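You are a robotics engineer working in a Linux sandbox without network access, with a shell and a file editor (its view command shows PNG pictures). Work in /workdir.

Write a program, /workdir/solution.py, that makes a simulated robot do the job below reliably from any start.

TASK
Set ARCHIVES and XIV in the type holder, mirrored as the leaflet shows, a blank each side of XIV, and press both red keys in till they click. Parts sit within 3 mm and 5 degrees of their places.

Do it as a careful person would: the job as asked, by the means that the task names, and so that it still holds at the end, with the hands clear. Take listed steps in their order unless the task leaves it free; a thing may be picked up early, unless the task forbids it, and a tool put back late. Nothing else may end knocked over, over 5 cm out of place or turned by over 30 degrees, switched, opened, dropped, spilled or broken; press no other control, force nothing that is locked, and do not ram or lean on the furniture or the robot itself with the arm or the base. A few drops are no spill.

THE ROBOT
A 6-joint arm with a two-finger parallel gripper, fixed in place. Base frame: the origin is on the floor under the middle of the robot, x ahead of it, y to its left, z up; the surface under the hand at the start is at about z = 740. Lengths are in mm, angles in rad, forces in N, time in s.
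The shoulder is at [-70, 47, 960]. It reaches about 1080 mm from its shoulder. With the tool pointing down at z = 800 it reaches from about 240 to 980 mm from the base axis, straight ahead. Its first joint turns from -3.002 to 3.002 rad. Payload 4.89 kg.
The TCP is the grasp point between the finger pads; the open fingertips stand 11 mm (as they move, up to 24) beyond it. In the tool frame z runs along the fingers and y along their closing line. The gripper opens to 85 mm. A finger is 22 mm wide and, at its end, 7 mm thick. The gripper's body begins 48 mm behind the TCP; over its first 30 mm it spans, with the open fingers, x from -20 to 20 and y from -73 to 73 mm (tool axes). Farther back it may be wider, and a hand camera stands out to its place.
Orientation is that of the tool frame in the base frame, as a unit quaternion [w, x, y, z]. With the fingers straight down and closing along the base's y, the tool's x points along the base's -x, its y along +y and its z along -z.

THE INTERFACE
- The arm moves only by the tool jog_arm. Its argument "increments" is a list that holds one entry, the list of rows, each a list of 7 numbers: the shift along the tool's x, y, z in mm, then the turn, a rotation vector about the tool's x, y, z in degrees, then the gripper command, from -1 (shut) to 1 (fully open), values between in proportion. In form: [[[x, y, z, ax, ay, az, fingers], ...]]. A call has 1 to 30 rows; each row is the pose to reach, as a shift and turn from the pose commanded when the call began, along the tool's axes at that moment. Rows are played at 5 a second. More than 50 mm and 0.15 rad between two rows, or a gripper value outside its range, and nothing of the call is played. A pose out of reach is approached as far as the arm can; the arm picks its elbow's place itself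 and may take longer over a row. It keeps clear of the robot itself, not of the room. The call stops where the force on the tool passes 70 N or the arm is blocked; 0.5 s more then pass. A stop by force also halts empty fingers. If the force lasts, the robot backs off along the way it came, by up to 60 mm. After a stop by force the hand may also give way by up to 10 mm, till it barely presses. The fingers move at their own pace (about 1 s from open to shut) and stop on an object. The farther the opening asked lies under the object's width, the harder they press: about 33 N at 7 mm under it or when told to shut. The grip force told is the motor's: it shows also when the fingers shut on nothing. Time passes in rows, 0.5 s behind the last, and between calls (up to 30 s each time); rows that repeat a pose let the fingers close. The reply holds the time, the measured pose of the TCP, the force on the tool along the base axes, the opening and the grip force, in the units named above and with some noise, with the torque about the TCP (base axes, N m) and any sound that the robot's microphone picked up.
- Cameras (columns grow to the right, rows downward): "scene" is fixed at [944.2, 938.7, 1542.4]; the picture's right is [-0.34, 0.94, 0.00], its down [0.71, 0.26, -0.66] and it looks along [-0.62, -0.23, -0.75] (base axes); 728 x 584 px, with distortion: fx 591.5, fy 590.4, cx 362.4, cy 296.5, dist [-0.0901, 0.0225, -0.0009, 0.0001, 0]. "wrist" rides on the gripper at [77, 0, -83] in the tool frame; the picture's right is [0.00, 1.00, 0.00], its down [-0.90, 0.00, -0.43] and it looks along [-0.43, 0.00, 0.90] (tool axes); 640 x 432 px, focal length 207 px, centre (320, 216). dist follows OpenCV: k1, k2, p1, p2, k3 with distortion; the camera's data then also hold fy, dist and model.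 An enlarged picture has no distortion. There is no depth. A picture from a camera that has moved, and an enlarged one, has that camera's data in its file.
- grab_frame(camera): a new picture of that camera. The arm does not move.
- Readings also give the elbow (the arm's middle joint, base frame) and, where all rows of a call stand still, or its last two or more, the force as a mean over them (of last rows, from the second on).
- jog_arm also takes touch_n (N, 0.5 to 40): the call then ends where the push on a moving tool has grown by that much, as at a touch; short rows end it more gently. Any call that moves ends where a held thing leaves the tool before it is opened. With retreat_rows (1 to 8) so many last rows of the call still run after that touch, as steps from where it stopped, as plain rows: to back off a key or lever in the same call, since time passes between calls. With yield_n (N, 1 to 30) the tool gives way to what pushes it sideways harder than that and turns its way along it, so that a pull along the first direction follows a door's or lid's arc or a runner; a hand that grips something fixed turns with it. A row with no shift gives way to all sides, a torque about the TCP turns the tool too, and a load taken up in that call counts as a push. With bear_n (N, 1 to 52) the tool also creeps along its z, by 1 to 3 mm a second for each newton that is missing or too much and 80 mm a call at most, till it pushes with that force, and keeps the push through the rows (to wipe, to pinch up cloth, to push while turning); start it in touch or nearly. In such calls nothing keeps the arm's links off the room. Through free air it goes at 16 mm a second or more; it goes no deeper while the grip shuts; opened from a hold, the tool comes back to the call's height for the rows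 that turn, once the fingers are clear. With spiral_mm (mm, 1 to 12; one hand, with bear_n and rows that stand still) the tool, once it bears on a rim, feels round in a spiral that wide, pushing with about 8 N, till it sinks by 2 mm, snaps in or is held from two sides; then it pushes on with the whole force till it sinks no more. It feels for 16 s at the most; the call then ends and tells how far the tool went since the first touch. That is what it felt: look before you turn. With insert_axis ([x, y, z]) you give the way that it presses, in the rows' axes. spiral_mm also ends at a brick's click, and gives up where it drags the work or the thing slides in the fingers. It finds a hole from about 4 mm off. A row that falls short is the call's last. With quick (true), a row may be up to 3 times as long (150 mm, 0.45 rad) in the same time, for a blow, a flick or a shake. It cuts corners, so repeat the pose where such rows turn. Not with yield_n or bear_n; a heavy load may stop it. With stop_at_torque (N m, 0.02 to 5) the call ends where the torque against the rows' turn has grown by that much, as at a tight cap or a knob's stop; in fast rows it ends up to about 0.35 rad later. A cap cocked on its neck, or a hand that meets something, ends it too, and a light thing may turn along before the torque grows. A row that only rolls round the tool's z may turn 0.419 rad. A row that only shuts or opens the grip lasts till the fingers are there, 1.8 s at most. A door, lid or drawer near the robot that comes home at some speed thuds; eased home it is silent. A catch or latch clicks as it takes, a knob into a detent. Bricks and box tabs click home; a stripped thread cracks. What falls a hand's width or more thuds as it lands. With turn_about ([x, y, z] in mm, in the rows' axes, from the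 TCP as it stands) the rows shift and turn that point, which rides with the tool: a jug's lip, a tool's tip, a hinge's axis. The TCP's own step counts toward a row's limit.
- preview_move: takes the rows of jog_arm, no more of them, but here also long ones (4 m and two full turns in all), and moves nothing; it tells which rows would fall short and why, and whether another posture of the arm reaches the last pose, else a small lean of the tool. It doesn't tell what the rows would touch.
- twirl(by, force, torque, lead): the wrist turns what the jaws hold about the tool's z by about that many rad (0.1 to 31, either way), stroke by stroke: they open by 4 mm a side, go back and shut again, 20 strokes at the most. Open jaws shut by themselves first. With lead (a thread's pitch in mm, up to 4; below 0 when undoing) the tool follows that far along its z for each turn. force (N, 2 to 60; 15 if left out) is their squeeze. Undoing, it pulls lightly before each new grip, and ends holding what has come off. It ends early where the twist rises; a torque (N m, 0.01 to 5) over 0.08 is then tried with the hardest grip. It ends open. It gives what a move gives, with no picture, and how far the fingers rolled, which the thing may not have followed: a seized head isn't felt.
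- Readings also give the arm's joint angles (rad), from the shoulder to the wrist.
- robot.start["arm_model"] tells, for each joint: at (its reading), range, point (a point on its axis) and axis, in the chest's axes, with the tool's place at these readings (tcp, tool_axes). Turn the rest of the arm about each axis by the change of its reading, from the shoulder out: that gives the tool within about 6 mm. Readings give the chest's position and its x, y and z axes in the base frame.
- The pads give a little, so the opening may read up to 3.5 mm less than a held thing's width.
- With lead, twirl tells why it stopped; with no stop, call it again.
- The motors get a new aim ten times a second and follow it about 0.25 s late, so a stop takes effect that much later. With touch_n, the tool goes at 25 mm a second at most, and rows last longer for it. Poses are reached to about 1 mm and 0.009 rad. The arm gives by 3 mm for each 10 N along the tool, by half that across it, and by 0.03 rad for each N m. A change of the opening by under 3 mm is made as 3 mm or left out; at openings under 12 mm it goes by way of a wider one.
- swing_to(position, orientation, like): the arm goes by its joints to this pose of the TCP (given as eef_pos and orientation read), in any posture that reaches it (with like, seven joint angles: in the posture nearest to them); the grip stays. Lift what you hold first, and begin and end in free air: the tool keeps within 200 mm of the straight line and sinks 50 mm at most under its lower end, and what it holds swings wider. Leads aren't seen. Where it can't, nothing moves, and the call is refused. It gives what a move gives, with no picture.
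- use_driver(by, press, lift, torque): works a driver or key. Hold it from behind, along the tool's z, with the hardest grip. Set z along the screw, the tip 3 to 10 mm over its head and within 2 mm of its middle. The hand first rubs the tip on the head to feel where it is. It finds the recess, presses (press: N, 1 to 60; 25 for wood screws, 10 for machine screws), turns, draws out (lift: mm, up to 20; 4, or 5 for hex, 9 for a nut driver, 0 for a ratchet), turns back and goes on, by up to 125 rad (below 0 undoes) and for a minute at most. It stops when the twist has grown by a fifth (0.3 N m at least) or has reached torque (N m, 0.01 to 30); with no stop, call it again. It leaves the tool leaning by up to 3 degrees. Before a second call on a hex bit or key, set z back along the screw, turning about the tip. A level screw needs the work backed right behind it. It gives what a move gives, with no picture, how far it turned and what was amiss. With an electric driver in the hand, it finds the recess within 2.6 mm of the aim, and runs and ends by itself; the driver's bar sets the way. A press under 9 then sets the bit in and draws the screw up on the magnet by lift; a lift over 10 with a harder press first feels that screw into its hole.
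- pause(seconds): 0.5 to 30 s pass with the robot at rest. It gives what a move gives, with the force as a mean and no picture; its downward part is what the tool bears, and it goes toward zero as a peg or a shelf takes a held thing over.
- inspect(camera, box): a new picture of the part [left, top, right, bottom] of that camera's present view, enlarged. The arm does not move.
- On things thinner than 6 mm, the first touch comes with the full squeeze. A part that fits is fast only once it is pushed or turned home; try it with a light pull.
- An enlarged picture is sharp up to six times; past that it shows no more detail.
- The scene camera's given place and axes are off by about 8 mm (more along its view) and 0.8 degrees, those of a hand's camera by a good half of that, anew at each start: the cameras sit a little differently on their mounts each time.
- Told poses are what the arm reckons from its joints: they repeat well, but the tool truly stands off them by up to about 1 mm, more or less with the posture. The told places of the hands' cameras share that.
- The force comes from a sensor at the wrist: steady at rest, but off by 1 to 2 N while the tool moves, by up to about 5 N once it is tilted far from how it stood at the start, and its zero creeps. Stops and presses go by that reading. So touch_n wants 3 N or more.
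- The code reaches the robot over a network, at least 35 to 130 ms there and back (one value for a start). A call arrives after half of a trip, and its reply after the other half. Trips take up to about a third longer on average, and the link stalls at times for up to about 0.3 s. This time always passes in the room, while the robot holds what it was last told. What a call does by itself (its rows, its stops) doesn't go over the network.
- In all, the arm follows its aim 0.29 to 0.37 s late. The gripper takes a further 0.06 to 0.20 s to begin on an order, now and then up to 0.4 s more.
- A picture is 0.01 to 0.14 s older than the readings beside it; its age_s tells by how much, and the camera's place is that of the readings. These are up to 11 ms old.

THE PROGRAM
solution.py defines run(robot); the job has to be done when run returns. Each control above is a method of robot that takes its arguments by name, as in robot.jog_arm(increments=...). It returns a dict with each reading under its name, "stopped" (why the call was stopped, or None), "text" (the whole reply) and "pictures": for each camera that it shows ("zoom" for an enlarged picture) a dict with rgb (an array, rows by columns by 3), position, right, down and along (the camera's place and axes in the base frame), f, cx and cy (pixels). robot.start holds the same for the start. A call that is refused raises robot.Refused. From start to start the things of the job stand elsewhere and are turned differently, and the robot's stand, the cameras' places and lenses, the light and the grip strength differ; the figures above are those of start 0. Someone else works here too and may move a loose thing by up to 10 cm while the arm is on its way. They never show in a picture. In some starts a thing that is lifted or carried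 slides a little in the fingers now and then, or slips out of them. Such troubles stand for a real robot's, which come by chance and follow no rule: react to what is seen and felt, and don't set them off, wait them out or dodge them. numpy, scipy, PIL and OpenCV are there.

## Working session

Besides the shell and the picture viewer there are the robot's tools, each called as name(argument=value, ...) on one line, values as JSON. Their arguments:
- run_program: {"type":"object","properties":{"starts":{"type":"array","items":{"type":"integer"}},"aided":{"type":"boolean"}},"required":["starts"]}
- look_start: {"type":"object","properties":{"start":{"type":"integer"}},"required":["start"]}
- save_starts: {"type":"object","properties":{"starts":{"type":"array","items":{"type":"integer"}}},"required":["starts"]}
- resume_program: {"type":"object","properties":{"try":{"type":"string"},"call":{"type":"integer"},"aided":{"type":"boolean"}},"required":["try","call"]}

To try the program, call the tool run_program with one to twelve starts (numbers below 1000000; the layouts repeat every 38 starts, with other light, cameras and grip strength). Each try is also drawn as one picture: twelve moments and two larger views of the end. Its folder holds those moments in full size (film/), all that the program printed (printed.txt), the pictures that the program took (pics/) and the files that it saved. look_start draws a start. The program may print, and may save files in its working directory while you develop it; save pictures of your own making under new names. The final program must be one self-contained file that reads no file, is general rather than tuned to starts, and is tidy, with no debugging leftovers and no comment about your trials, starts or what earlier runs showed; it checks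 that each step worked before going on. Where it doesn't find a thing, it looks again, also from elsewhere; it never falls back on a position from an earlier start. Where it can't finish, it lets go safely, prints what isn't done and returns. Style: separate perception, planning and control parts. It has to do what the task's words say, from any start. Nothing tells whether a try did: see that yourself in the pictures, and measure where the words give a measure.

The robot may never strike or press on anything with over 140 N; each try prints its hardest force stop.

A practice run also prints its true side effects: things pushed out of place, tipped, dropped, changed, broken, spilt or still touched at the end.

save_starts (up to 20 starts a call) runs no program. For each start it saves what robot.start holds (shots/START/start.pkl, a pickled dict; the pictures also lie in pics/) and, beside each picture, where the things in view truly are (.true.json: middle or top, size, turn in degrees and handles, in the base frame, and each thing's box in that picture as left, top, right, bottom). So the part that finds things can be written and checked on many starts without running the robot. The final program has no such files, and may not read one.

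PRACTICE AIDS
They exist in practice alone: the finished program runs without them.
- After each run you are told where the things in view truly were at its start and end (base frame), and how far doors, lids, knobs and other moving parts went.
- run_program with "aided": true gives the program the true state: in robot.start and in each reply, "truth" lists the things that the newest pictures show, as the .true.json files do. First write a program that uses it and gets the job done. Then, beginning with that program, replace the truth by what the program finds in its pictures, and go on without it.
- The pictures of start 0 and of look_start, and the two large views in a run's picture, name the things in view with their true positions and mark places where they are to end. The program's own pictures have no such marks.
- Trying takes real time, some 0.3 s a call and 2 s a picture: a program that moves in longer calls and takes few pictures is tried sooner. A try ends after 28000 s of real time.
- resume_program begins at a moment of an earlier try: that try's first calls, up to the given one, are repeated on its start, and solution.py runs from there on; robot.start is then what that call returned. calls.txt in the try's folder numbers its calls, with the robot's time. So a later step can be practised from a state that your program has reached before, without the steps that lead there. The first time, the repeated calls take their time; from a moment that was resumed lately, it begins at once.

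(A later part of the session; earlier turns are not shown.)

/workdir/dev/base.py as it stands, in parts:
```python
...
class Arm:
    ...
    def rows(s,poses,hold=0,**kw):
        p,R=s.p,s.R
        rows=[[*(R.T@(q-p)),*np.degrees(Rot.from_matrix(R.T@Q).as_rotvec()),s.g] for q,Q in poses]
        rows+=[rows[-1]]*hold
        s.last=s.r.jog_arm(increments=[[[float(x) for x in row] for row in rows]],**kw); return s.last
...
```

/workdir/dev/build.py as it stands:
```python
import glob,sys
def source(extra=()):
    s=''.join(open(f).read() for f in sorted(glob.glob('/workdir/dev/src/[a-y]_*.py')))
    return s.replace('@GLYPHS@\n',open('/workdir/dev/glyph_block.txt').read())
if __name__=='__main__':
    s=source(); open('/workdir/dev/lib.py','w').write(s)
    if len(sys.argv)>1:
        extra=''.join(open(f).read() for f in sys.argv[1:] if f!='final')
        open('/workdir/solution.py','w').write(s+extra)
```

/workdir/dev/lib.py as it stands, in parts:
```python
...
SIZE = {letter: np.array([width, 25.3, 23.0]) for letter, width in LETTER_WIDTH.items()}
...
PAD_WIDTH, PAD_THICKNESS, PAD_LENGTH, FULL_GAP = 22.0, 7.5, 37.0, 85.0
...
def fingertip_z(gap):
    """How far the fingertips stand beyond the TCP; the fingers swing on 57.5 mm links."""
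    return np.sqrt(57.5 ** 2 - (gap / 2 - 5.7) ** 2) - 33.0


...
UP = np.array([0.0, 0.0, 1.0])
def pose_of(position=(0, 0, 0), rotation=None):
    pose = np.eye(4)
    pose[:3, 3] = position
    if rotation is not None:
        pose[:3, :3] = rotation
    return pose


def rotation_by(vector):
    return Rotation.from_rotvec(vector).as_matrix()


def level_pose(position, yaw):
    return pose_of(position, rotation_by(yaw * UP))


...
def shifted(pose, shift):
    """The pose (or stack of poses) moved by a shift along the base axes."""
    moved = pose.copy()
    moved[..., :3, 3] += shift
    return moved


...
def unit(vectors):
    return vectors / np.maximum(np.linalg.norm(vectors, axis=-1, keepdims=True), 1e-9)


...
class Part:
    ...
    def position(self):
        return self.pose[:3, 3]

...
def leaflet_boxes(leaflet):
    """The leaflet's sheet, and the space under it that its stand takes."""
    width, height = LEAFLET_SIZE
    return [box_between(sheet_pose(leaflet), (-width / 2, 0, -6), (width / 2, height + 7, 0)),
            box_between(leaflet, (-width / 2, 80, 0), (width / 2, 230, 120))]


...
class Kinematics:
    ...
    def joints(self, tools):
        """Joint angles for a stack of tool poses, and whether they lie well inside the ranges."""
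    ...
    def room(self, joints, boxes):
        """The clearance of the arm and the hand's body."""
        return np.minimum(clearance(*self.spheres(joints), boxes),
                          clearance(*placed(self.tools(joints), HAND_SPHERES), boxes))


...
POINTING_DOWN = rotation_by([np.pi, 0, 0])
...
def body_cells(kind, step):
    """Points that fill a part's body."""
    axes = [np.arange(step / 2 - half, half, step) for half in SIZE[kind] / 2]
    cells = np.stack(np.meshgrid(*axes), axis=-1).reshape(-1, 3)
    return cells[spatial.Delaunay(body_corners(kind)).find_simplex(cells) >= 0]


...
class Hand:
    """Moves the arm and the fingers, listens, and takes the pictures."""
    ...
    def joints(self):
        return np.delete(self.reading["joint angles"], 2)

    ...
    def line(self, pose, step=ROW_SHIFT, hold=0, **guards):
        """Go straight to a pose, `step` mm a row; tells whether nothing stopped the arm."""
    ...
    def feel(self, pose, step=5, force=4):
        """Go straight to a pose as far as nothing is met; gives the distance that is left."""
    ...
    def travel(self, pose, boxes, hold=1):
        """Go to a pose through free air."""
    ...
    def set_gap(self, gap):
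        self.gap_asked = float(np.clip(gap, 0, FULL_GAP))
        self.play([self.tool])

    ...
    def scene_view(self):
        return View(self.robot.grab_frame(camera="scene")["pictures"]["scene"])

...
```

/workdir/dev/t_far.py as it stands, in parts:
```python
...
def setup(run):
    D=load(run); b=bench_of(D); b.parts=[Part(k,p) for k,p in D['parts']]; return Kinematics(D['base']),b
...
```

View /workdir/runs/024_start42/film.png

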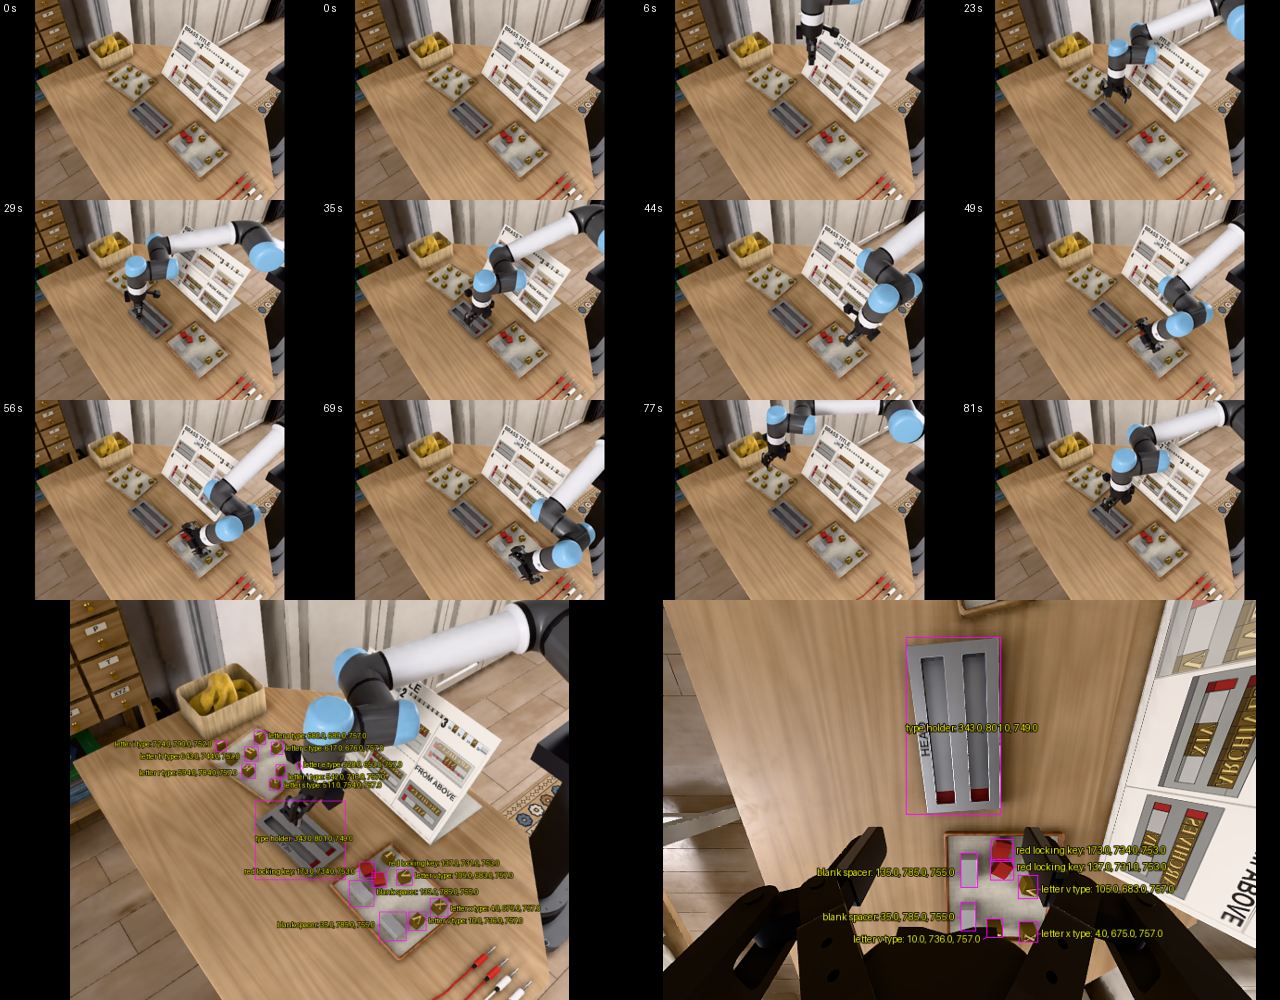

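```bash
cd /workdir/dev && cat > t_far2.py <<'EOF'
from t_far import *
def cands(part,b):
    cells, size = body_cells(part.kind, 2.0), SIZE[part.kind]; rows=[]
    for yaw, lean, skew in itertools.product(np.radians(np.arange(0, 360, 6)), np.radians(np.arange(-65, 71, 5)), np.radians([-28,-21,-14, -7, 0, 7, 14,21,28])):
        rotation = rotation_by(yaw * UP) @ POINTING_DOWN @ rotation_by([0, -lean, 0]) @ rotation_by([skew, 0, 0])
        local = part.pose[:3, :3].T @ rotation
        miss, width = np.arccos(min(abs(local[:, 1]).max(), 1)), np.ceil(abs(local[:, 1]) @ size)
        if miss > np.radians(46) or (rotation[:2,2]@unit(part.position[:2]))<0.1: continue
        x, y, z = (cells @ local).T
        for depth, side in itertools.product((-10,-7,-4,0,4), (-17,-14,-11, -6, 0, 6, 11,14,17)):
            under = (abs(x - side) < PAD_WIDTH / 2) & (z < depth)
            hold = min(under[y < y.min() / 2].mean(), under[y > y.max() / 2].mean())
            if hold>0.03: rows.append((part.pose@pose_of(local @ (side, 0, depth - fingertip_z(width)), local), (np.degrees(yaw),np.degrees(lean),np.degrees(skew),np.degrees(miss),depth,side,hold,width)))
    return np.array([r[0] for r in rows]),np.array([r[1] for r in rows])
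for run,kinds in (('024_start26','RH'),('024_start42','I')):
    arm,b=setup(run)
    for what in kinds:
      q=max([p for p in b.parts if p.kind==what],key=lambda p:p.position[0]); print(what,q.position)
      T,I=cands(q,b); j,ok=arm.joints(T); ok=(j[:,2]>0.12)&(j[:,4]>.3)&(j[:,4]<2.8)&(abs(j[:,5])<3.0); T,I,j=T[ok],I[ok],j[ok]
      a=np.concatenate([arm.room(x,leaflet_boxes(b.leaflet)) for x in np.array_split(j,40)]); h=np.concatenate([arm.room(x,b.clutter) for x in np.array_split(j,40)])
      print('   yaw lean skew miss depth side hold width')
      for lim in (1,10,20,30,46):
        for hold in (0.03,0.08,0.15,0.3):
            m=(I[:,3]<lim)&(I[:,6]>hold)
            if m.any():
                i=np.flatnonzero(m)[np.minimum(a,h)[m].argmax()]; print('  lim',lim,'hold',hold,I[i],j[i],'leaflet/table %.0f hamper %.0f'%(a[i],h[i]))
EOF
time python3 t_far2.py
```

```text
R [704.39 734.98 756.5 ]
   yaw lean skew miss depth side hold width
  lim 1 hold 0.03 [  0.   -30.     0.     0.46 -10.   -14.     0.04  26.  ] [ 0.83  1.3   0.59  2.26  1.95 -2.39] leaflet/table -4 hamper 15
  lim 1 hold 0.08 [  0.   -30.     0.     0.46  -7.   -11.     0.1   26.  ] [ 0.82  1.31  0.56  2.25  1.95 -2.39] leaflet/table -7 hamper 15
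  lim 1 hold 0.15 [  0.   -30.     0.     0.46  -4.   -11.     0.16  26.  ] [ 0.82  1.32  0.56  2.25  1.95 -2.39] leaflet/table -10 hamper 15
  lim 1 hold 0.3 [  0.   -35.     0.     0.46   0.    -6.     0.36  26.  ] [ 0.83  1.33  0.59  2.36  2.01 -2.41] leaflet/table -16 hamper 15
  lim 10 hold 0.03 [  0.   -20.     7.     7.17 -10.   -14.     0.03  29.  ] [ 0.76  1.26  0.61  2.21  1.72 -2.42] leaflet/table 2 hamper 15
  lim 10 hold 0.08 [  0.   -25.     7.     7.21  -7.   -11.     0.11  30.  ] [ 0.78  1.25  0.67  2.33  1.78 -2.43] leaflet/table -1 hamper 15
  lim 10 hold 0.15 [180.    25.    -7.     7.21  -4.    11.     0.16  30.  ] [0.78 1.26 0.67 2.33 1.78 0.71] leaflet/table -3 hamper 15
  lim 10 hold 0.3 [  0.   -25.     7.     7.21   0.    -6.     0.36  30.  ] [ 0.77  1.27  0.63  2.31  1.78 -2.44] leaflet/table -7 hamper 15
  lim 20 hold 0.03 [  0.   -20.     7.     7.17 -10.   -14.     0.03  29.  ] [ 0.76  1.26  0.61  2.21  1.72 -2.42] leaflet/table 2 hamper 15
  lim 20 hold 0.08 [  6.   -20.     7.    11.03  -7.   -11.     0.1   32.  ] [ 0.75  1.25  0.63  2.24  1.68 -2.54] leaflet/table -0 hamper 15
  lim 20 hold 0.15 [180.    25.    -7.     7.21  -4.    11.     0.16  30.  ] [0.78 1.26 0.67 2.33 1.78 0.71] leaflet/table -3 hamper 15
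  lim 20 hold 0.3 [ 18.   -25.     0.    18.46   0.    -6.     0.35  32.  ] [ 0.77  1.27  0.64  2.31  1.76 -2.73] leaflet/table -7 hamper 15
  lim 30 hold 0.03 [  0.   -20.     7.     7.17 -10.   -14.     0.03  29.  ] [ 0.76  1.26  0.61  2.21  1.72 -2.42] leaflet/table 2 hamper 15
  lim 30 hold 0.08 [  6.   -20.     7.    11.03  -7.   -11.     0.1   32.  ] [ 0.75  1.25  0.63  2.24  1.68 -2.54] leaflet/table -0 hamper 15
  lim 30 hold 0.15 [180.    25.    -7.     7.21  -4.    11.     0.16  30.  ] [0.78 1.26 0.67 2.33 1.78 0.71] leaflet/table -3 hamper 15
  lim 30 hold 0.3 [ 18.   -25.     0.    18.46   0.    -6.     0.35  32.  ] [ 0.77  1.27  0.64  2.31  1.76 -2.73] leaflet/table -7 hamper 15
  lim 46 hold 0.03 [  0.   -20.     7.     7.17 -10.   -14.     0.03  29.  ] [ 0.76  1.26  0.61  2.21  1.72 -2.42] leaflet/table 2 hamper 15
  lim 46 hold 0.08 [  6.   -20.     7.    11.03  -7.   -11.     0.1   32.  ] [ 0.75  1.25  0.63  2.24  1.68 -2.54] leaflet/table -0 hamper 15
  lim 46 hold 0.15 [180.    25.    -7.     7.21  -4.    11.     0.16  30.  ] [0.78 1.26 0.67 2.33 1.78 0.71] leaflet/table -3 hamper 15
  lim 46 hold 0.3 [ 18.   -25.     0.    18.46   0.    -6.     0.35  32.  ] [ 0.77  1.27  0.64  2.31  1.76 -2.73] leaflet/table -7 hamper 15
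H [769.38 679.59 756.5 ]
   yaw lean skew miss depth side hold width
  lim 1 hold 0.03 [ 90.   -35.     0.     0.24   4.    17.     0.15  25.  ] [0.5  1.33 0.53 2.19 1.04 2.16] leaflet/table -17 hamper 15
  lim 1 hold 0.08 [ 90.   -35.     0.     0.24   4.    17.     0.15  25.  ] [0.5  1.33 0.53 2.19 1.04 2.16] leaflet/table -17 hamper 15
  lim 1 hold 0.15 [ 90.   -30.     0.     0.24   4.    -6.     0.52  25.  ] [0.5  1.32 0.54 2.13 1.12 2.14] leaflet/table -18 hamper 15
  lim 1 hold 0.3 [ 90.   -30.     0.     0.24   4.    -6.     0.52  25.  ] [0.5  1.32 0.54 2.13 1.12 2.14] leaflet/table -18 hamper 15
  lim 10 hold 0.03 [ 90.   -35.     7.     7.14 -10.   -11.     0.06  29.  ] [0.46 1.35 0.47 1.99 0.97 2.04] leaflet/table -6 hamper 11
  lim 10 hold 0.08 [ 84.   -30.     7.     6.46  -7.   -11.     0.12  28.  ] [0.48 1.33 0.49 2.02 1.07 2.18] leaflet/table -7 hamper 15
  lim 10 hold 0.15 [ 84.   -30.     7.     6.46  -4.   -11.     0.19  28.  ] [0.48 1.34 0.48 2.02 1.07 2.18] leaflet/table -9 hamper 15
  lim 10 hold 0.3 [ 96.   -35.     0.     6.24   0.     6.     0.33  28.  ] [0.48 1.35 0.49 2.09 1.01 2.02] leaflet/table -11 hamper 15
  lim 20 hold 0.03 [ 78.   -55.    28.    19.47  -4.   -14.     0.13  35.  ] [0.37 1.52 0.32 1.85 0.53 1.9 ] leaflet/table -2 hamper -2
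  lim 20 hold 0.08 [ 78.   -55.    28.    19.47  -4.   -14.     0.13  35.  ] [0.37 1.52 0.32 1.85 0.53 1.9 ] leaflet/table -2 hamper -2
  lim 20 hold 0.15 [ 78.   -55.    28.    19.47  -4.   -11.     0.17  35.  ] [0.38 1.52 0.31 1.84 0.53 1.91] leaflet/table -2 hamper -2
  lim 20 hold 0.3 [ 96.   -65.    14.    19.83   4.     6.     0.48  34.  ] [0.38 1.61 0.15 1.77 0.42 1.69] leaflet/table -3 hamper -3
  lim 30 hold 0.03 [126.   -65.   -14.    24.19  -7.    14.     0.03  35.  ] [0.37 1.52 0.31 1.86 0.42 1.48] leaflet/table -0 hamper -1
  lim 30 hold 0.08 [126.   -65.   -14.    24.19  -4.    11.     0.11  35.  ] [0.37 1.54 0.29 1.86 0.42 1.49] leaflet/table -2 hamper -1
  lim 30 hold 0.15 [120.   -60.    -7.    24.41   0.     6.     0.31  35.  ] [0.39 1.58 0.15 1.74 0.52 1.51] leaflet/table -2 hamper -1
  lim 30 hold 0.3 [120.   -60.    -7.    24.41   0.     6.     0.31  35.  ] [0.39 1.58 0.15 1.74 0.52 1.51] leaflet/table -2 hamper -1
  lim 46 hold 0.03 [144.   -60.   -28.    32.23  -4.    11.     0.11  39.  ] [0.38 1.57 0.18 1.72 0.46 1.27] leaflet/table 2 hamper 2
  lim 46 hold 0.08 [144.   -60.   -28.    32.23  -4.    11.     0.11  39.  ] [0.38 1.57 0.18 1.72 0.46 1.27] leaflet/table 2 hamper 2
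  lim 46 hold 0.15 [144.   -60.   -28.    32.23   0.    11.     0.24  39.  ] [0.38 1.58 0.16 1.73 0.46 1.28] leaflet/table 1 hamper 3
  lim 46 hold 0.3 [144.   -60.   -28.    32.23   4.    11.     0.37  39.  ] [0.38 1.6  0.14 1.72 0.46 1.29] leaflet/table -1 hamper 5
I [724.22 790.4  751.5 ]
   yaw lean skew miss depth side hold width
  lim 10 hold 0.03 [ 96.   -45.   -14.     9.99  -7.   -11.     0.07  17.  ] [0.6  1.36 0.68 2.71 1.06 2.35] leaflet/table -10 hamper -11
  lim 10 hold 0.08 [ 96.   -45.   -14.     9.99  -7.    -6.     0.09  17.  ] [0.61 1.37 0.66 2.7  1.06 2.35] leaflet/table -12 hamper -10
  lim 10 hold 0.15 [ 96.   -45.   -14.     9.99  -4.    -6.     0.17  17.  ] [0.61 1.38 0.65 2.69 1.07 2.36] leaflet/table -15 hamper -11
  lim 10 hold 0.3 [ 72.   -65.     7.     9.8    4.    11.     0.32  18.  ] [0.57 1.54 0.52 3.03 0.85 2.78] leaflet/table -17 hamper -15
  lim 20 hold 0.03 [282.    40.    21.    15.94  -7.    14.     0.05  19.  ] [ 0.62  1.34  0.7   2.72  1.15 -0.88] leaflet/table -8 hamper -6
  lim 20 hold 0.08 [102.   -40.   -21.    15.94  -4.   -14.     0.1   19.  ] [0.62 1.35 0.69 2.71 1.15 2.27] leaflet/table -11 hamper -6
  lim 20 hold 0.15 [114.   -60.   -28.    13.67   0.     6.     0.18  18.  ] [0.56 1.52 0.54 2.98 0.81 2.39] leaflet/table -15 hamper -14
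  lim 20 hold 0.3 [114.   -60.   -28.    13.67   0.     0.     0.36  18.  ] [0.56 1.53 0.54 2.98 0.81 2.39] leaflet/table -14 hamper -15
  lim 30 hold 0.03 [282.    40.    21.    15.94  -7.    14.     0.05  19.  ] [ 0.62  1.34  0.7   2.72  1.15 -0.88] leaflet/table -8 hamper -6
  lim 30 hold 0.08 [108.   -35.   -28.    22.85  -4.   -14.     0.09  22.  ] [0.64 1.34 0.71 2.75 1.24 2.18] leaflet/table -11 hamper 0
  lim 30 hold 0.15 [114.   -40.   -28.    22.29  -4.   -11.     0.15  23.  ] [0.61 1.37 0.67 2.75 1.08 2.12] leaflet/table -14 hamper -9
  lim 30 hold 0.3 [114.   -60.   -28.    13.67   0.     0.     0.36  18.  ] [0.56 1.53 0.54 2.98 0.81 2.39] leaflet/table -14 hamper -15
  lim 46 hold 0.03 [282.    40.    21.    15.94  -7.    14.     0.05  19.  ] [ 0.62  1.34  0.7   2.72  1.15 -0.88] leaflet/table -8 hamper -6
  lim 46 hold 0.08 [108.   -35.   -28.    22.85  -4.   -14.     0.09  22.  ] [0.64 1.34 0.71 2.75 1.24 2.18] leaflet/table -11 hamper 0
  lim 46 hold 0.15 [114.   -40.   -28.    22.29  -4.   -11.     0.15  23.  ] [0.61 1.37 0.67 2.75 1.08 2.12] leaflet/table -14 hamper -9
  lim 46 hold 0.3 [114.   -60.   -28.    13.67   0.     0.     0.36  18.  ] [0.56 1.53 0.54 2.98 0.81 2.39] leaflet/table -14 hamper -15
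real	0m32.284s
user	0m33.853s
sys	0m0.350s
```

```bash
cd /workdir/dev && cat > x_loose.py <<'EOF'

def run(robot):
    np.set_printoptions(suppress=True, precision=1)
    start = robot.start
    start.setdefault("arm_model", {"point": [[60, 0, 0]]})
    if "wrist" not in (start.get("pictures") or {}):
        start["pictures"] = robot.grab_frame(camera="wrist")["pictures"]
    hand = Hand(robot); arm = hand.arm
    leaflet = level_pose((494.41, 528.5, 740), np.radians(-179.5)); boxes = leaflet_boxes(leaflet)
    def say(t): print(t, hand.reading['eef_pos'], hand.reading['force'], hand.gap, hand.reading['stopped'], [l for l in hand.reading['text'].splitlines() if 'leant' in l or 'heard' in l])
    # the tray: pinch its left rim
    R = rotation_by(np.pi / 2 * UP) @ POINTING_DOWN
    best = None
    for yaw in (np.pi / 2, -np.pi / 2):
        T = pose_of((591.2, 610, 746 + fingertip_z(7)), rotation_by(yaw * UP) @ POINTING_DOWN); j, ok = arm.joints(T[None]); print(j, ok, arm.room(j, boxes))
        if ok[0] and (best is None or arm.room(j, boxes)[0] > best[0]): best = arm.room(j, boxes)[0], T
    T = best[1]; hand.gap_asked = 18
    hand.travel(shifted(T, 45 * UP), boxes, hold=4); say('over')
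    hand.line(shifted(T, 15 * UP)); hand.feel(T); say('down')
    hand.set_gap(0); say('shut'); hand.scene_view()
    for i in range(4):
        hand.line(shifted(hand.tool, (-4, -6, 0)), step=2, hold=2, touch_n=20); say('drag')
    hand.set_gap(18); hand.line(shifted(hand.tool, 60 * UP)); hand.scene_view()
    # the leaflet: push its lower part towards the robot
    hand.gap_asked = 0
    T = pose_of((480, 560, 752 + fingertip_z(0)), POINTING_DOWN); j, ok = arm.joints(T[None]); print(j, ok, arm.room(j, boxes))
    hand.travel(shifted(T, 45 * UP), boxes, hold=4); hand.line(T, step=10); say('before')
    hand.line(shifted(T, (0, -55, 0)), step=2, hold=2, touch_n=15); say('pushed'); hand.scene_view()
    hand.line(shifted(T, 45 * UP)); hand.scene_view()
EOF
python3 build.py x_loose.py; tail -5 ../runs/024_start26/calls.txt
```

```text
68 125.0 s inspect
69 127.7 s jog_arm
70 127.8 s inspect
71 130.4 s jog_arm
72 130.5 s grab_frame
```

resume_program(try="024_start26", call=22, aided=true)

```text
start 26: the program ran to its end; ended at 86 s after 23 calls; force stops 0; side effects: ty leaflet on the floor; picture: runs/025_start26/film.png
truly, at the start (base frame, mm): type holder middle [435.0, 771.0, 749.0], turned -30.0 degrees; letter a type middle [770.0, 625.0, 757.0], turned 180.0 degrees; letter r type middle [705.0, 735.0, 757.0], turned 180.0 degrees; letter c type middle [705.0, 625.0, 757.0], turned 180.0 degrees; letter h type middle [770.0, 680.0, 757.0], turned 180.0 degrees; letter i type middle [705.0, 680.0, 757.0], turned 180.0 degrees; letter v type middle [147.0, 640.0, 757.0], turned 15.0 degrees; letter e type middle [621.0, 646.0, 757.0], turned -22.0 degrees; letter s type middle [615.0, 728.0, 757.0], turned -6.0 degrees; blank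 spacer middle [230.0, 736.0, 755.0], turned 176.0 degrees; letter x type middle [92.0, 634.0, 757.0], turned 176.0 degrees; letter i type middle [662.0, 678.0, 757.0], turned -144.0 degrees; letter v type middle [99.0, 676.0, 757.0], turned -110.0 degrees; blank spacer middle [130.0, 742.0, 755.0], turned 176.0 degrees; red locking key middle [248.0, 667.0, 753.0], turned 5.0 degrees; red locking key middle [141.0, 686.0, 759.0], turned 176.0 degrees
truly, at the end (base frame, mm): type holder middle [435.0, 771.0, 749.0], turned -30.0 degrees; letter a type middle [753.0, 603.0, 757.0], turned -179.0 degrees; letter r type middle [688.0, 713.0, 757.0], turned -179.0 degrees; letter c type middle [688.0, 603.0, 757.0], turned -179.0 degrees; letter h type middle [753.0, 658.0, 757.0], turned -179.0 degrees; letter i type middle [688.0, 658.0, 757.0], turned -179.0 degrees; letter v type middle [147.0, 640.0, 757.0], turned 15.0 degrees; letter e type middle [604.0, 623.0, 757.0], turned -21.0 degrees; letter s type middle [598.0, 705.0, 757.0], turned -5.0 degrees; blank spacer middle [230.0, 736.0, 755.0], turned 176.0 degrees; letter x type middle [92.0, 634.0, 757.0], turned 176.0 degrees; letter i type middle [645.0, 655.0, 757.0], turned -143.0 degrees; letter v type middle [99.0, 676.0, 757.0], turned -110.0 degrees; blank spacer middle [130.0, 742.0, 755.0], turned 176.0 degrees; red locking key middle [248.0, 667.0, 753.0], turned 5.0 degrees; red locking key middle [141.0, 686.0, 759.0], turned 176.0 degrees
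[[0.7 1.  1.1 2.1 1.6 2.3]] [ True] [-14.5]
[[ 0.7  1.   1.1  2.1  1.6 -0.9]] [ True] [-14.5]
over [590.6, 609.9, 814.8] [-0.1, 0.2, 0.1] 17.6 None []
down [591.4, 611.3, 772.5] [0.6, 0.0, 0.1] 17.6 None ['the forearm leant on something, up to 43 N']
shut [590.4, 611.0, 772.3] [0.8, 0.6, 0.7] 5.2 None ['the forearm leant on something, up to 41 N']
drag [587.7, 604.7, 769.4] [4.8, 6.2, 8.9] 4.8 None ['the forearm leant on something, up to 56 N', 'heard: thud, thud']
drag [584.0, 599.2, 769.5] [3.9, 5.4, 9.6] 5.2 None []
drag [580.1, 593.2, 769.3] [4.4, 6.6, 8.6] 5.2 None []
drag [575.5, 586.8, 769.5] [5.1, 5.9, 7.3] 5.2 None []
[[ 0.7  0.7  1.5  2.3  1.6 -2.4]] [ True] [-29.7]
before [480.1, 559.8, 776.3] [0.2, -0.1, 0.4] 0.0 None []
pushed [479.7, 504.9, 776.3] [0.7, 0.5, -0.1] 0.0 None []
```

View /workdir/runs/025_start26/film.png

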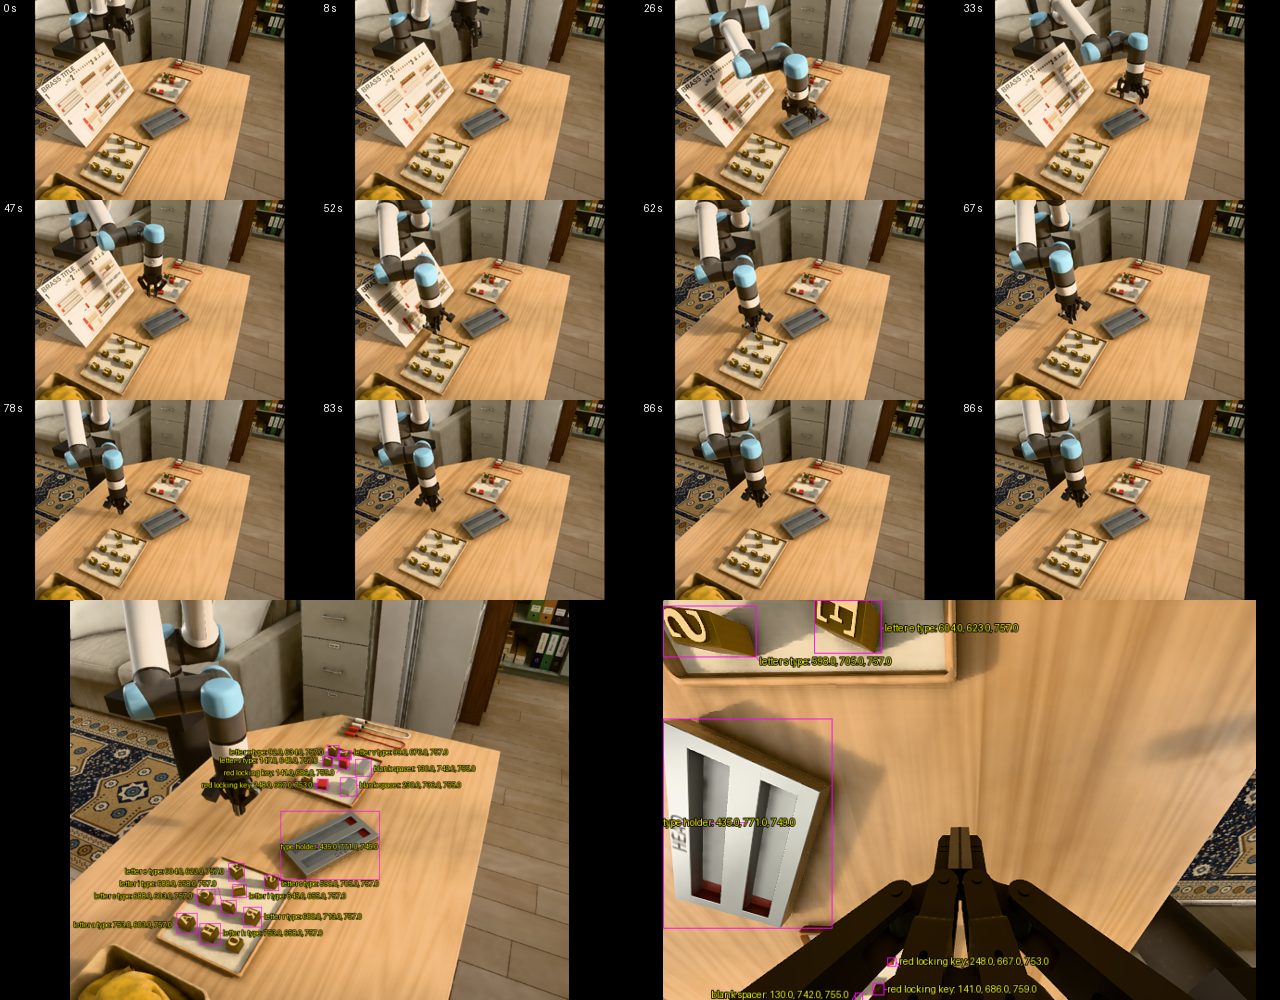

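```bash
cd /workdir/dev && python3 build.py final && cmp ../solution.py sol_023.py && echo same
```

```text
same
```

run_program(starts=[31,32,33,34,35,36,37])

```text
start 31: the program ran to its end; ended at 669 s after 377 calls; force stops 0; side effects: none; picture: runs/026_start31/film.png
truly, at the start (base frame, mm): type holder middle [421.0, 684.0, 749.0], turned -106.0 degrees; letter a type middle [720.0, 575.0, 757.0], turned 180.0 degrees; letter r type middle [655.0, 685.0, 757.0], turned 180.0 degrees; letter c type middle [655.0, 584.0, 757.0], turned 3.0 degrees; letter h type middle [699.0, 618.0, 757.0], turned 77.0 degrees; letter i type middle [655.0, 630.0, 757.0], turned 180.0 degrees; letter v type middle [162.0, 575.0, 757.0], turned 180.0 degrees; letter e type middle [590.0, 575.0, 757.0], turned 180.0 degrees; letter s type middle [590.0, 685.0, 757.0], turned 180.0 degrees; blank spacer middle [185.0, 685.0, 755.0], turned 180.0 degrees; letter x type middle [54.0, 575.0, 757.0], turned 180.0 degrees; letter i type middle [602.0, 619.0, 757.0], turned -95.0 degrees; letter v type middle [49.0, 617.0, 757.0], turned 37.0 degrees; blank spacer middle [85.0, 685.0, 755.0], turned 180.0 degrees; red locking key middle [110.0, 578.0, 753.0], turned 177.0 degrees; red locking key middle [195.0, 615.0, 753.0], turned -128.0 degrees
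truly, at the end (base frame, mm): type holder middle [421.0, 684.0, 749.0], turned -106.0 degrees; letter a type middle [422.0, 602.0, 760.0], turned -106.0 degrees; letter r type middle [429.0, 624.0, 760.0], turned -106.0 degrees; letter c type middle [435.0, 646.0, 760.0], turned -106.0 degrees; letter h type middle [441.0, 667.0, 760.0], turned -106.0 degrees; letter i type middle [446.0, 685.0, 760.0], turned 74.0 degrees; letter v type middle [400.0, 699.0, 760.0], turned -106.0 degrees; letter e type middle [457.0, 723.0, 760.0], turned -106.0 degrees; letter s type middle [462.0, 740.0, 760.0], turned -106.0 degrees; blank spacer middle [410.0, 736.0, 758.0], turned 74.0 degrees; letter x type middle [390.0, 665.0, 760.0], turned -106.0 degrees; letter i type middle [394.0, 683.0, 760.0], turned -106.0 degrees; letter v type middle [451.0, 702.0, 760.0], turned -106.0 degrees; blank spacer middle [379.0, 629.0, 758.0], turned 74.0 degrees; red locking key middle [419.0, 769.0, 762.0], turned -106.0 degrees; red locking key middle [467.0, 756.0, 762.0], turned -106.0 degrees
Both lines are set and locked.

start 32: the simulator could not run this start; take another

start 33: the program ran to its end; ended at 596 s after 358 calls; force stops 0; side effects: none; picture: runs/026_start33/film.png
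truly, at the start (base frame, mm): type holder middle [735.0, 376.0, 749.0], turned 123.0 degrees; letter a type middle [820.0, 160.0, 757.0], turned 151.0 degrees; letter r type middle [926.0, 197.0, 757.0], turned -53.0 degrees; letter c type middle [834.0, 120.0, 757.0], turned 135.0 degrees; letter h type middle [919.0, 77.0, 757.0], turned 111.0 degrees; letter i type middle [876.0, 139.0, 757.0], turned -172.0 degrees; letter v type middle [476.0, 478.0, 757.0], turned 133.0 degrees; letter e type middle [862.0, 187.0, 757.0], turned -107.0 degrees; letter s type middle [866.0, 244.0, 757.0], turned 135.0 degrees; blank spacer middle [573.0, 535.0, 755.0], turned 133.0 degrees; letter x type middle [403.0, 557.0, 757.0], turned 133.0 degrees; letter i type middle [801.0, 204.0, 757.0], turned -62.0 degrees; letter v type middle [440.0, 517.0, 757.0], turned 133.0 degrees; blank spacer middle [475.0, 626.0, 755.0], turned -127.0 degrees; red locking key middle [449.0, 574.0, 753.0], turned -138.0 degrees; red locking key middle [503.0, 555.0, 753.0], turned -61.0 degrees
truly, at the end (base frame, mm): type holder middle [735.0, 376.0, 749.0], turned 123.0 degrees; letter a type middle [671.0, 428.0, 760.0], turned 123.0 degrees; letter r type middle [684.0, 408.0, 760.0], turned 123.0 degrees; letter c type middle [696.0, 390.0, 760.0], turned 123.0 degrees; letter h type middle [709.0, 371.0, 760.0], turned 123.0 degrees; letter i type middle [718.0, 355.0, 760.0], turned 123.0 degrees; letter v type middle [728.0, 341.0, 760.0], turned 123.0 degrees; letter e type middle [740.0, 323.0, 760.0], turned 123.0 degrees; letter s type middle [750.0, 307.0, 760.0], turned 123.0 degrees; blank spacer middle [721.0, 443.0, 758.0], turned 123.0 degrees; letter x type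 middle [742.0, 411.0, 760.0], turned 123.0 degrees; letter i type middle [751.0, 396.0, 760.0], turned 123.0 degrees; letter v type middle [760.0, 380.0, 760.0], turned 123.0 degrees; blank spacer middle [781.0, 349.0, 758.0], turned -57.0 degrees; red locking key middle [800.0, 320.0, 762.0], turned 123.0 degrees; red locking key middle [758.0, 293.0, 762.0], turned 123.0 degrees
Both lines are set and locked.

start 34: the program ran to its end; ended at 552 s after 337 calls; force stops 0; side effects: none; picture: runs/026_start34/film.png
truly, at the start (base frame, mm): type holder middle [353.0, 666.0, 749.0], turned -32.0 degrees; letter a type middle [670.0, 575.0, 757.0], turned 180.0 degrees; letter r type middle [580.0, 683.0, 757.0], turned 115.0 degrees; letter c type middle [605.0, 575.0, 757.0], turned 180.0 degrees; letter h type middle [670.0, 630.0, 757.0], turned 180.0 degrees; letter i type middle [579.0, 618.0, 757.0], turned 35.0 degrees; letter v type middle [112.0, 575.0, 757.0], turned 180.0 degrees; letter e type middle [540.0, 575.0, 757.0], turned 180.0 degrees; letter s type middle [631.0, 622.0, 757.0], turned 132.0 degrees; blank spacer middle [164.0, 696.0, 755.0], turned -20.0 degrees; letter x type middle [-4.0, 586.0, 757.0], turned 144.0 degrees; letter i type middle [522.0, 659.0, 757.0], turned -160.0 degrees; letter v type middle [86.0, 647.0, 757.0], turned 1.0 degrees; blank spacer middle [35.0, 685.0, 755.0], turned 180.0 degrees; red locking key middle [120.0, 630.0, 759.0], turned 180.0 degrees; red locking key middle [32.0, 644.0, 753.0], turned -23.0 degrees
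truly, at the end (base frame, mm): type holder middle [352.0, 666.0, 749.0], turned -32.0 degrees; letter a type middle [432.0, 644.0, 760.0], turned -32.0 degrees; letter r type middle [412.0, 657.0, 760.0], turned -32.0 degrees; letter c type middle [393.0, 668.0, 760.0], turned -32.0 degrees; letter h type middle [375.0, 681.0, 760.0], turned -32.0 degrees; letter i type middle [346.0, 640.0, 760.0], turned -33.0 degrees; letter v type middle [332.0, 650.0, 760.0], turned -32.0 degrees; letter e type middle [326.0, 711.0, 760.0], turned -32.0 degrees; letter s type middle [310.0, 721.0, 760.0], turned -32.0 degrees; blank spacer middle [394.0, 611.0, 758.0], turned 148.0 degrees; letter x type middle [361.0, 631.0, 760.0], turned -32.0 degrees; letter i type middle [359.0, 691.0, 760.0], turned 148.0 degrees; letter v type middle [344.0, 700.0, 760.0], turned -32.0 degrees; blank spacer middle [299.0, 670.0, 758.0], turned 148.0 degrees; red locking key middle [296.0, 730.0, 762.0], turned -32.0 degrees; red locking key middle [270.0, 689.0, 762.0], turned -33.0 degrees
Both lines are set and locked.

start 35: the simulator could not run this start; take another

start 36: the program ran to its end; ended at 711 s after 371 calls; force stops 0; side effects: none; picture: runs/026_start36/film.png
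truly, at the start (base frame, mm): type holder middle [735.0, 369.0, 749.0], turned 46.0 degrees; letter a type middle [845.0, 39.0, 757.0], turned 135.0 degrees; letter r type middle [883.0, 142.0, 757.0], turned -57.0 degrees; letter c type middle [799.0, 85.0, 757.0], turned 135.0 degrees; letter h type middle [884.0, 78.0, 757.0], turned 135.0 degrees; letter i type middle [859.0, 189.0, 757.0], turned 45.0 degrees; letter v type middle [413.0, 455.0, 757.0], turned 18.0 degrees; letter e type middle [753.0, 131.0, 757.0], turned 135.0 degrees; letter s type middle [831.0, 209.0, 757.0], turned 135.0 degrees; blank spacer middle [494.0, 537.0, 755.0], turned 124.0 degrees; letter x type middle [375.0, 491.0, 757.0], turned 9.0 degrees; letter i type middle [803.0, 136.0, 757.0], turned -178.0 degrees; letter v type middle [522.0, 441.0, 757.0], turned -114.0 degrees; blank spacer middle [418.0, 559.0, 755.0], turned 30.0 degrees; red locking key middle [535.0, 490.0, 753.0], turned 115.0 degrees; red locking key middle [561.0, 461.0, 753.0], turned -129.0 degrees
truly, at the end (base frame, mm): type holder middle [735.0, 369.0, 749.0], turned 46.0 degrees; letter a type middle [773.0, 442.0, 760.0], turned 46.0 degrees; letter r type middle [756.0, 426.0, 760.0], turned 46.0 degrees; letter c type middle [741.0, 410.0, 760.0], turned 46.0 degrees; letter h type middle [725.0, 394.0, 760.0], turned 46.0 degrees; letter i type middle [759.0, 358.0, 760.0], turned 46.0 degrees; letter v type middle [747.0, 345.0, 760.0], turned 46.0 degrees; letter e type middle [685.0, 353.0, 760.0], turned 46.0 degrees; letter s type middle [672.0, 340.0, 760.0], turned 46.0 degrees; blank spacer middle [720.0, 318.0, 758.0], turned 46.0 degrees; letter x type middle [771.0, 371.0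, 760.0], turned 46.0 degrees; letter i type middle [713.0, 381.0, 760.0], turned 46.0 degrees; letter v type middle [700.0, 368.0, 760.0], turned 46.0 degrees; blank spacer middle [798.0, 398.0, 758.0], turned 46.0 degrees; red locking key middle [661.0, 328.0, 762.0], turned 46.0 degrees; red locking key middle [696.0, 293.0, 762.0], turned 46.0 degrees
Both lines are set and locked.

start 37: the program ran to its end; ended at 797 s after 459 calls; force stops 0; side effects: none; picture: runs/026_start37/film.png
truly, at the start (base frame, mm): type holder middle [404.0, 696.0, 749.0], turned -87.0 degrees; letter a type middle [720.0, 575.0, 757.0], turned 180.0 degrees; letter r type middle [608.0, 623.0, 757.0], turned -74.0 degrees; letter c type middle [630.0, 579.0, 757.0], turned 165.0 degrees; letter h type middle [738.0, 629.0, 757.0], turned 141.0 degrees; letter i type middle [655.0, 630.0, 757.0], turned 180.0 degrees; letter v type middle [63.0, 564.0, 757.0], turned 124.0 degrees; letter e type middle [590.0, 575.0, 757.0], turned 180.0 degrees; letter s type middle [670.0, 685.0, 757.0], turned -24.0 degrees; blank spacer middle [185.0, 685.0, 755.0], turned 180.0 degrees; letter x type middle [52.0, 632.0, 757.0], turned 117.0 degrees; letter i type middle [561.0, 624.0, 757.0], turned -75.0 degrees; letter v type middle [108.0, 575.0, 757.0], turned 180.0 degrees; blank spacer middle [163.0, 578.0, 755.0], turned 146.0 degrees; red locking key middle [170.0, 630.0, 759.0], turned 180.0 degrees; red locking key middle [135.0, 628.0, 753.0], turned -103.0 degrees
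truly, at the end (base frame, mm): type holder middle [404.0, 696.0, 749.0], turned -87.0 degrees; letter a type middle [432.0, 619.0, 760.0], turned -87.0 degrees; letter r type middle [431.0, 642.0, 760.0], turned -87.0 degrees; letter c type middle [430.0, 664.0, 760.0], turned -87.0 degrees; letter h type middle [429.0, 687.0, 760.0], turned -87.0 degrees; letter i type middle [428.0, 705.0, 760.0], turned -87.0 degrees; letter v type middle [427.0, 723.0, 760.0], turned -87.0 degrees; letter e type middle [426.0, 745.0, 760.0], turned -87.0 degrees; letter s type middle [425.0, 763.0, 760.0], turned -87.0 degrees; blank spacer middle [383.0, 631.0, 758.0], turned 93.0 degrees; letter x type middle [381.0, 669.0, 760.0], turned -87.0 degrees; letter i type middle [380.0, 686.0, 760.0], turned 93.0 degrees; letter v type middle [379.0, 704.0, 760.0], turned -87.0 degrees; blank spacer middle [377.0, 742.0, 758.0], turned -87.0 degrees; red locking key middle [424.0, 779.0, 762.0], turned -87.0 degrees; red locking key middle [375.0, 776.0, 762.0], turned -87.0 degrees
Setting the V: the part did not come up.
Setting the I: the arm was stopped on its way.
Setting the V: the fingers met something.
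Setting the V: the fingers met something.
Both lines are set and locked.
```

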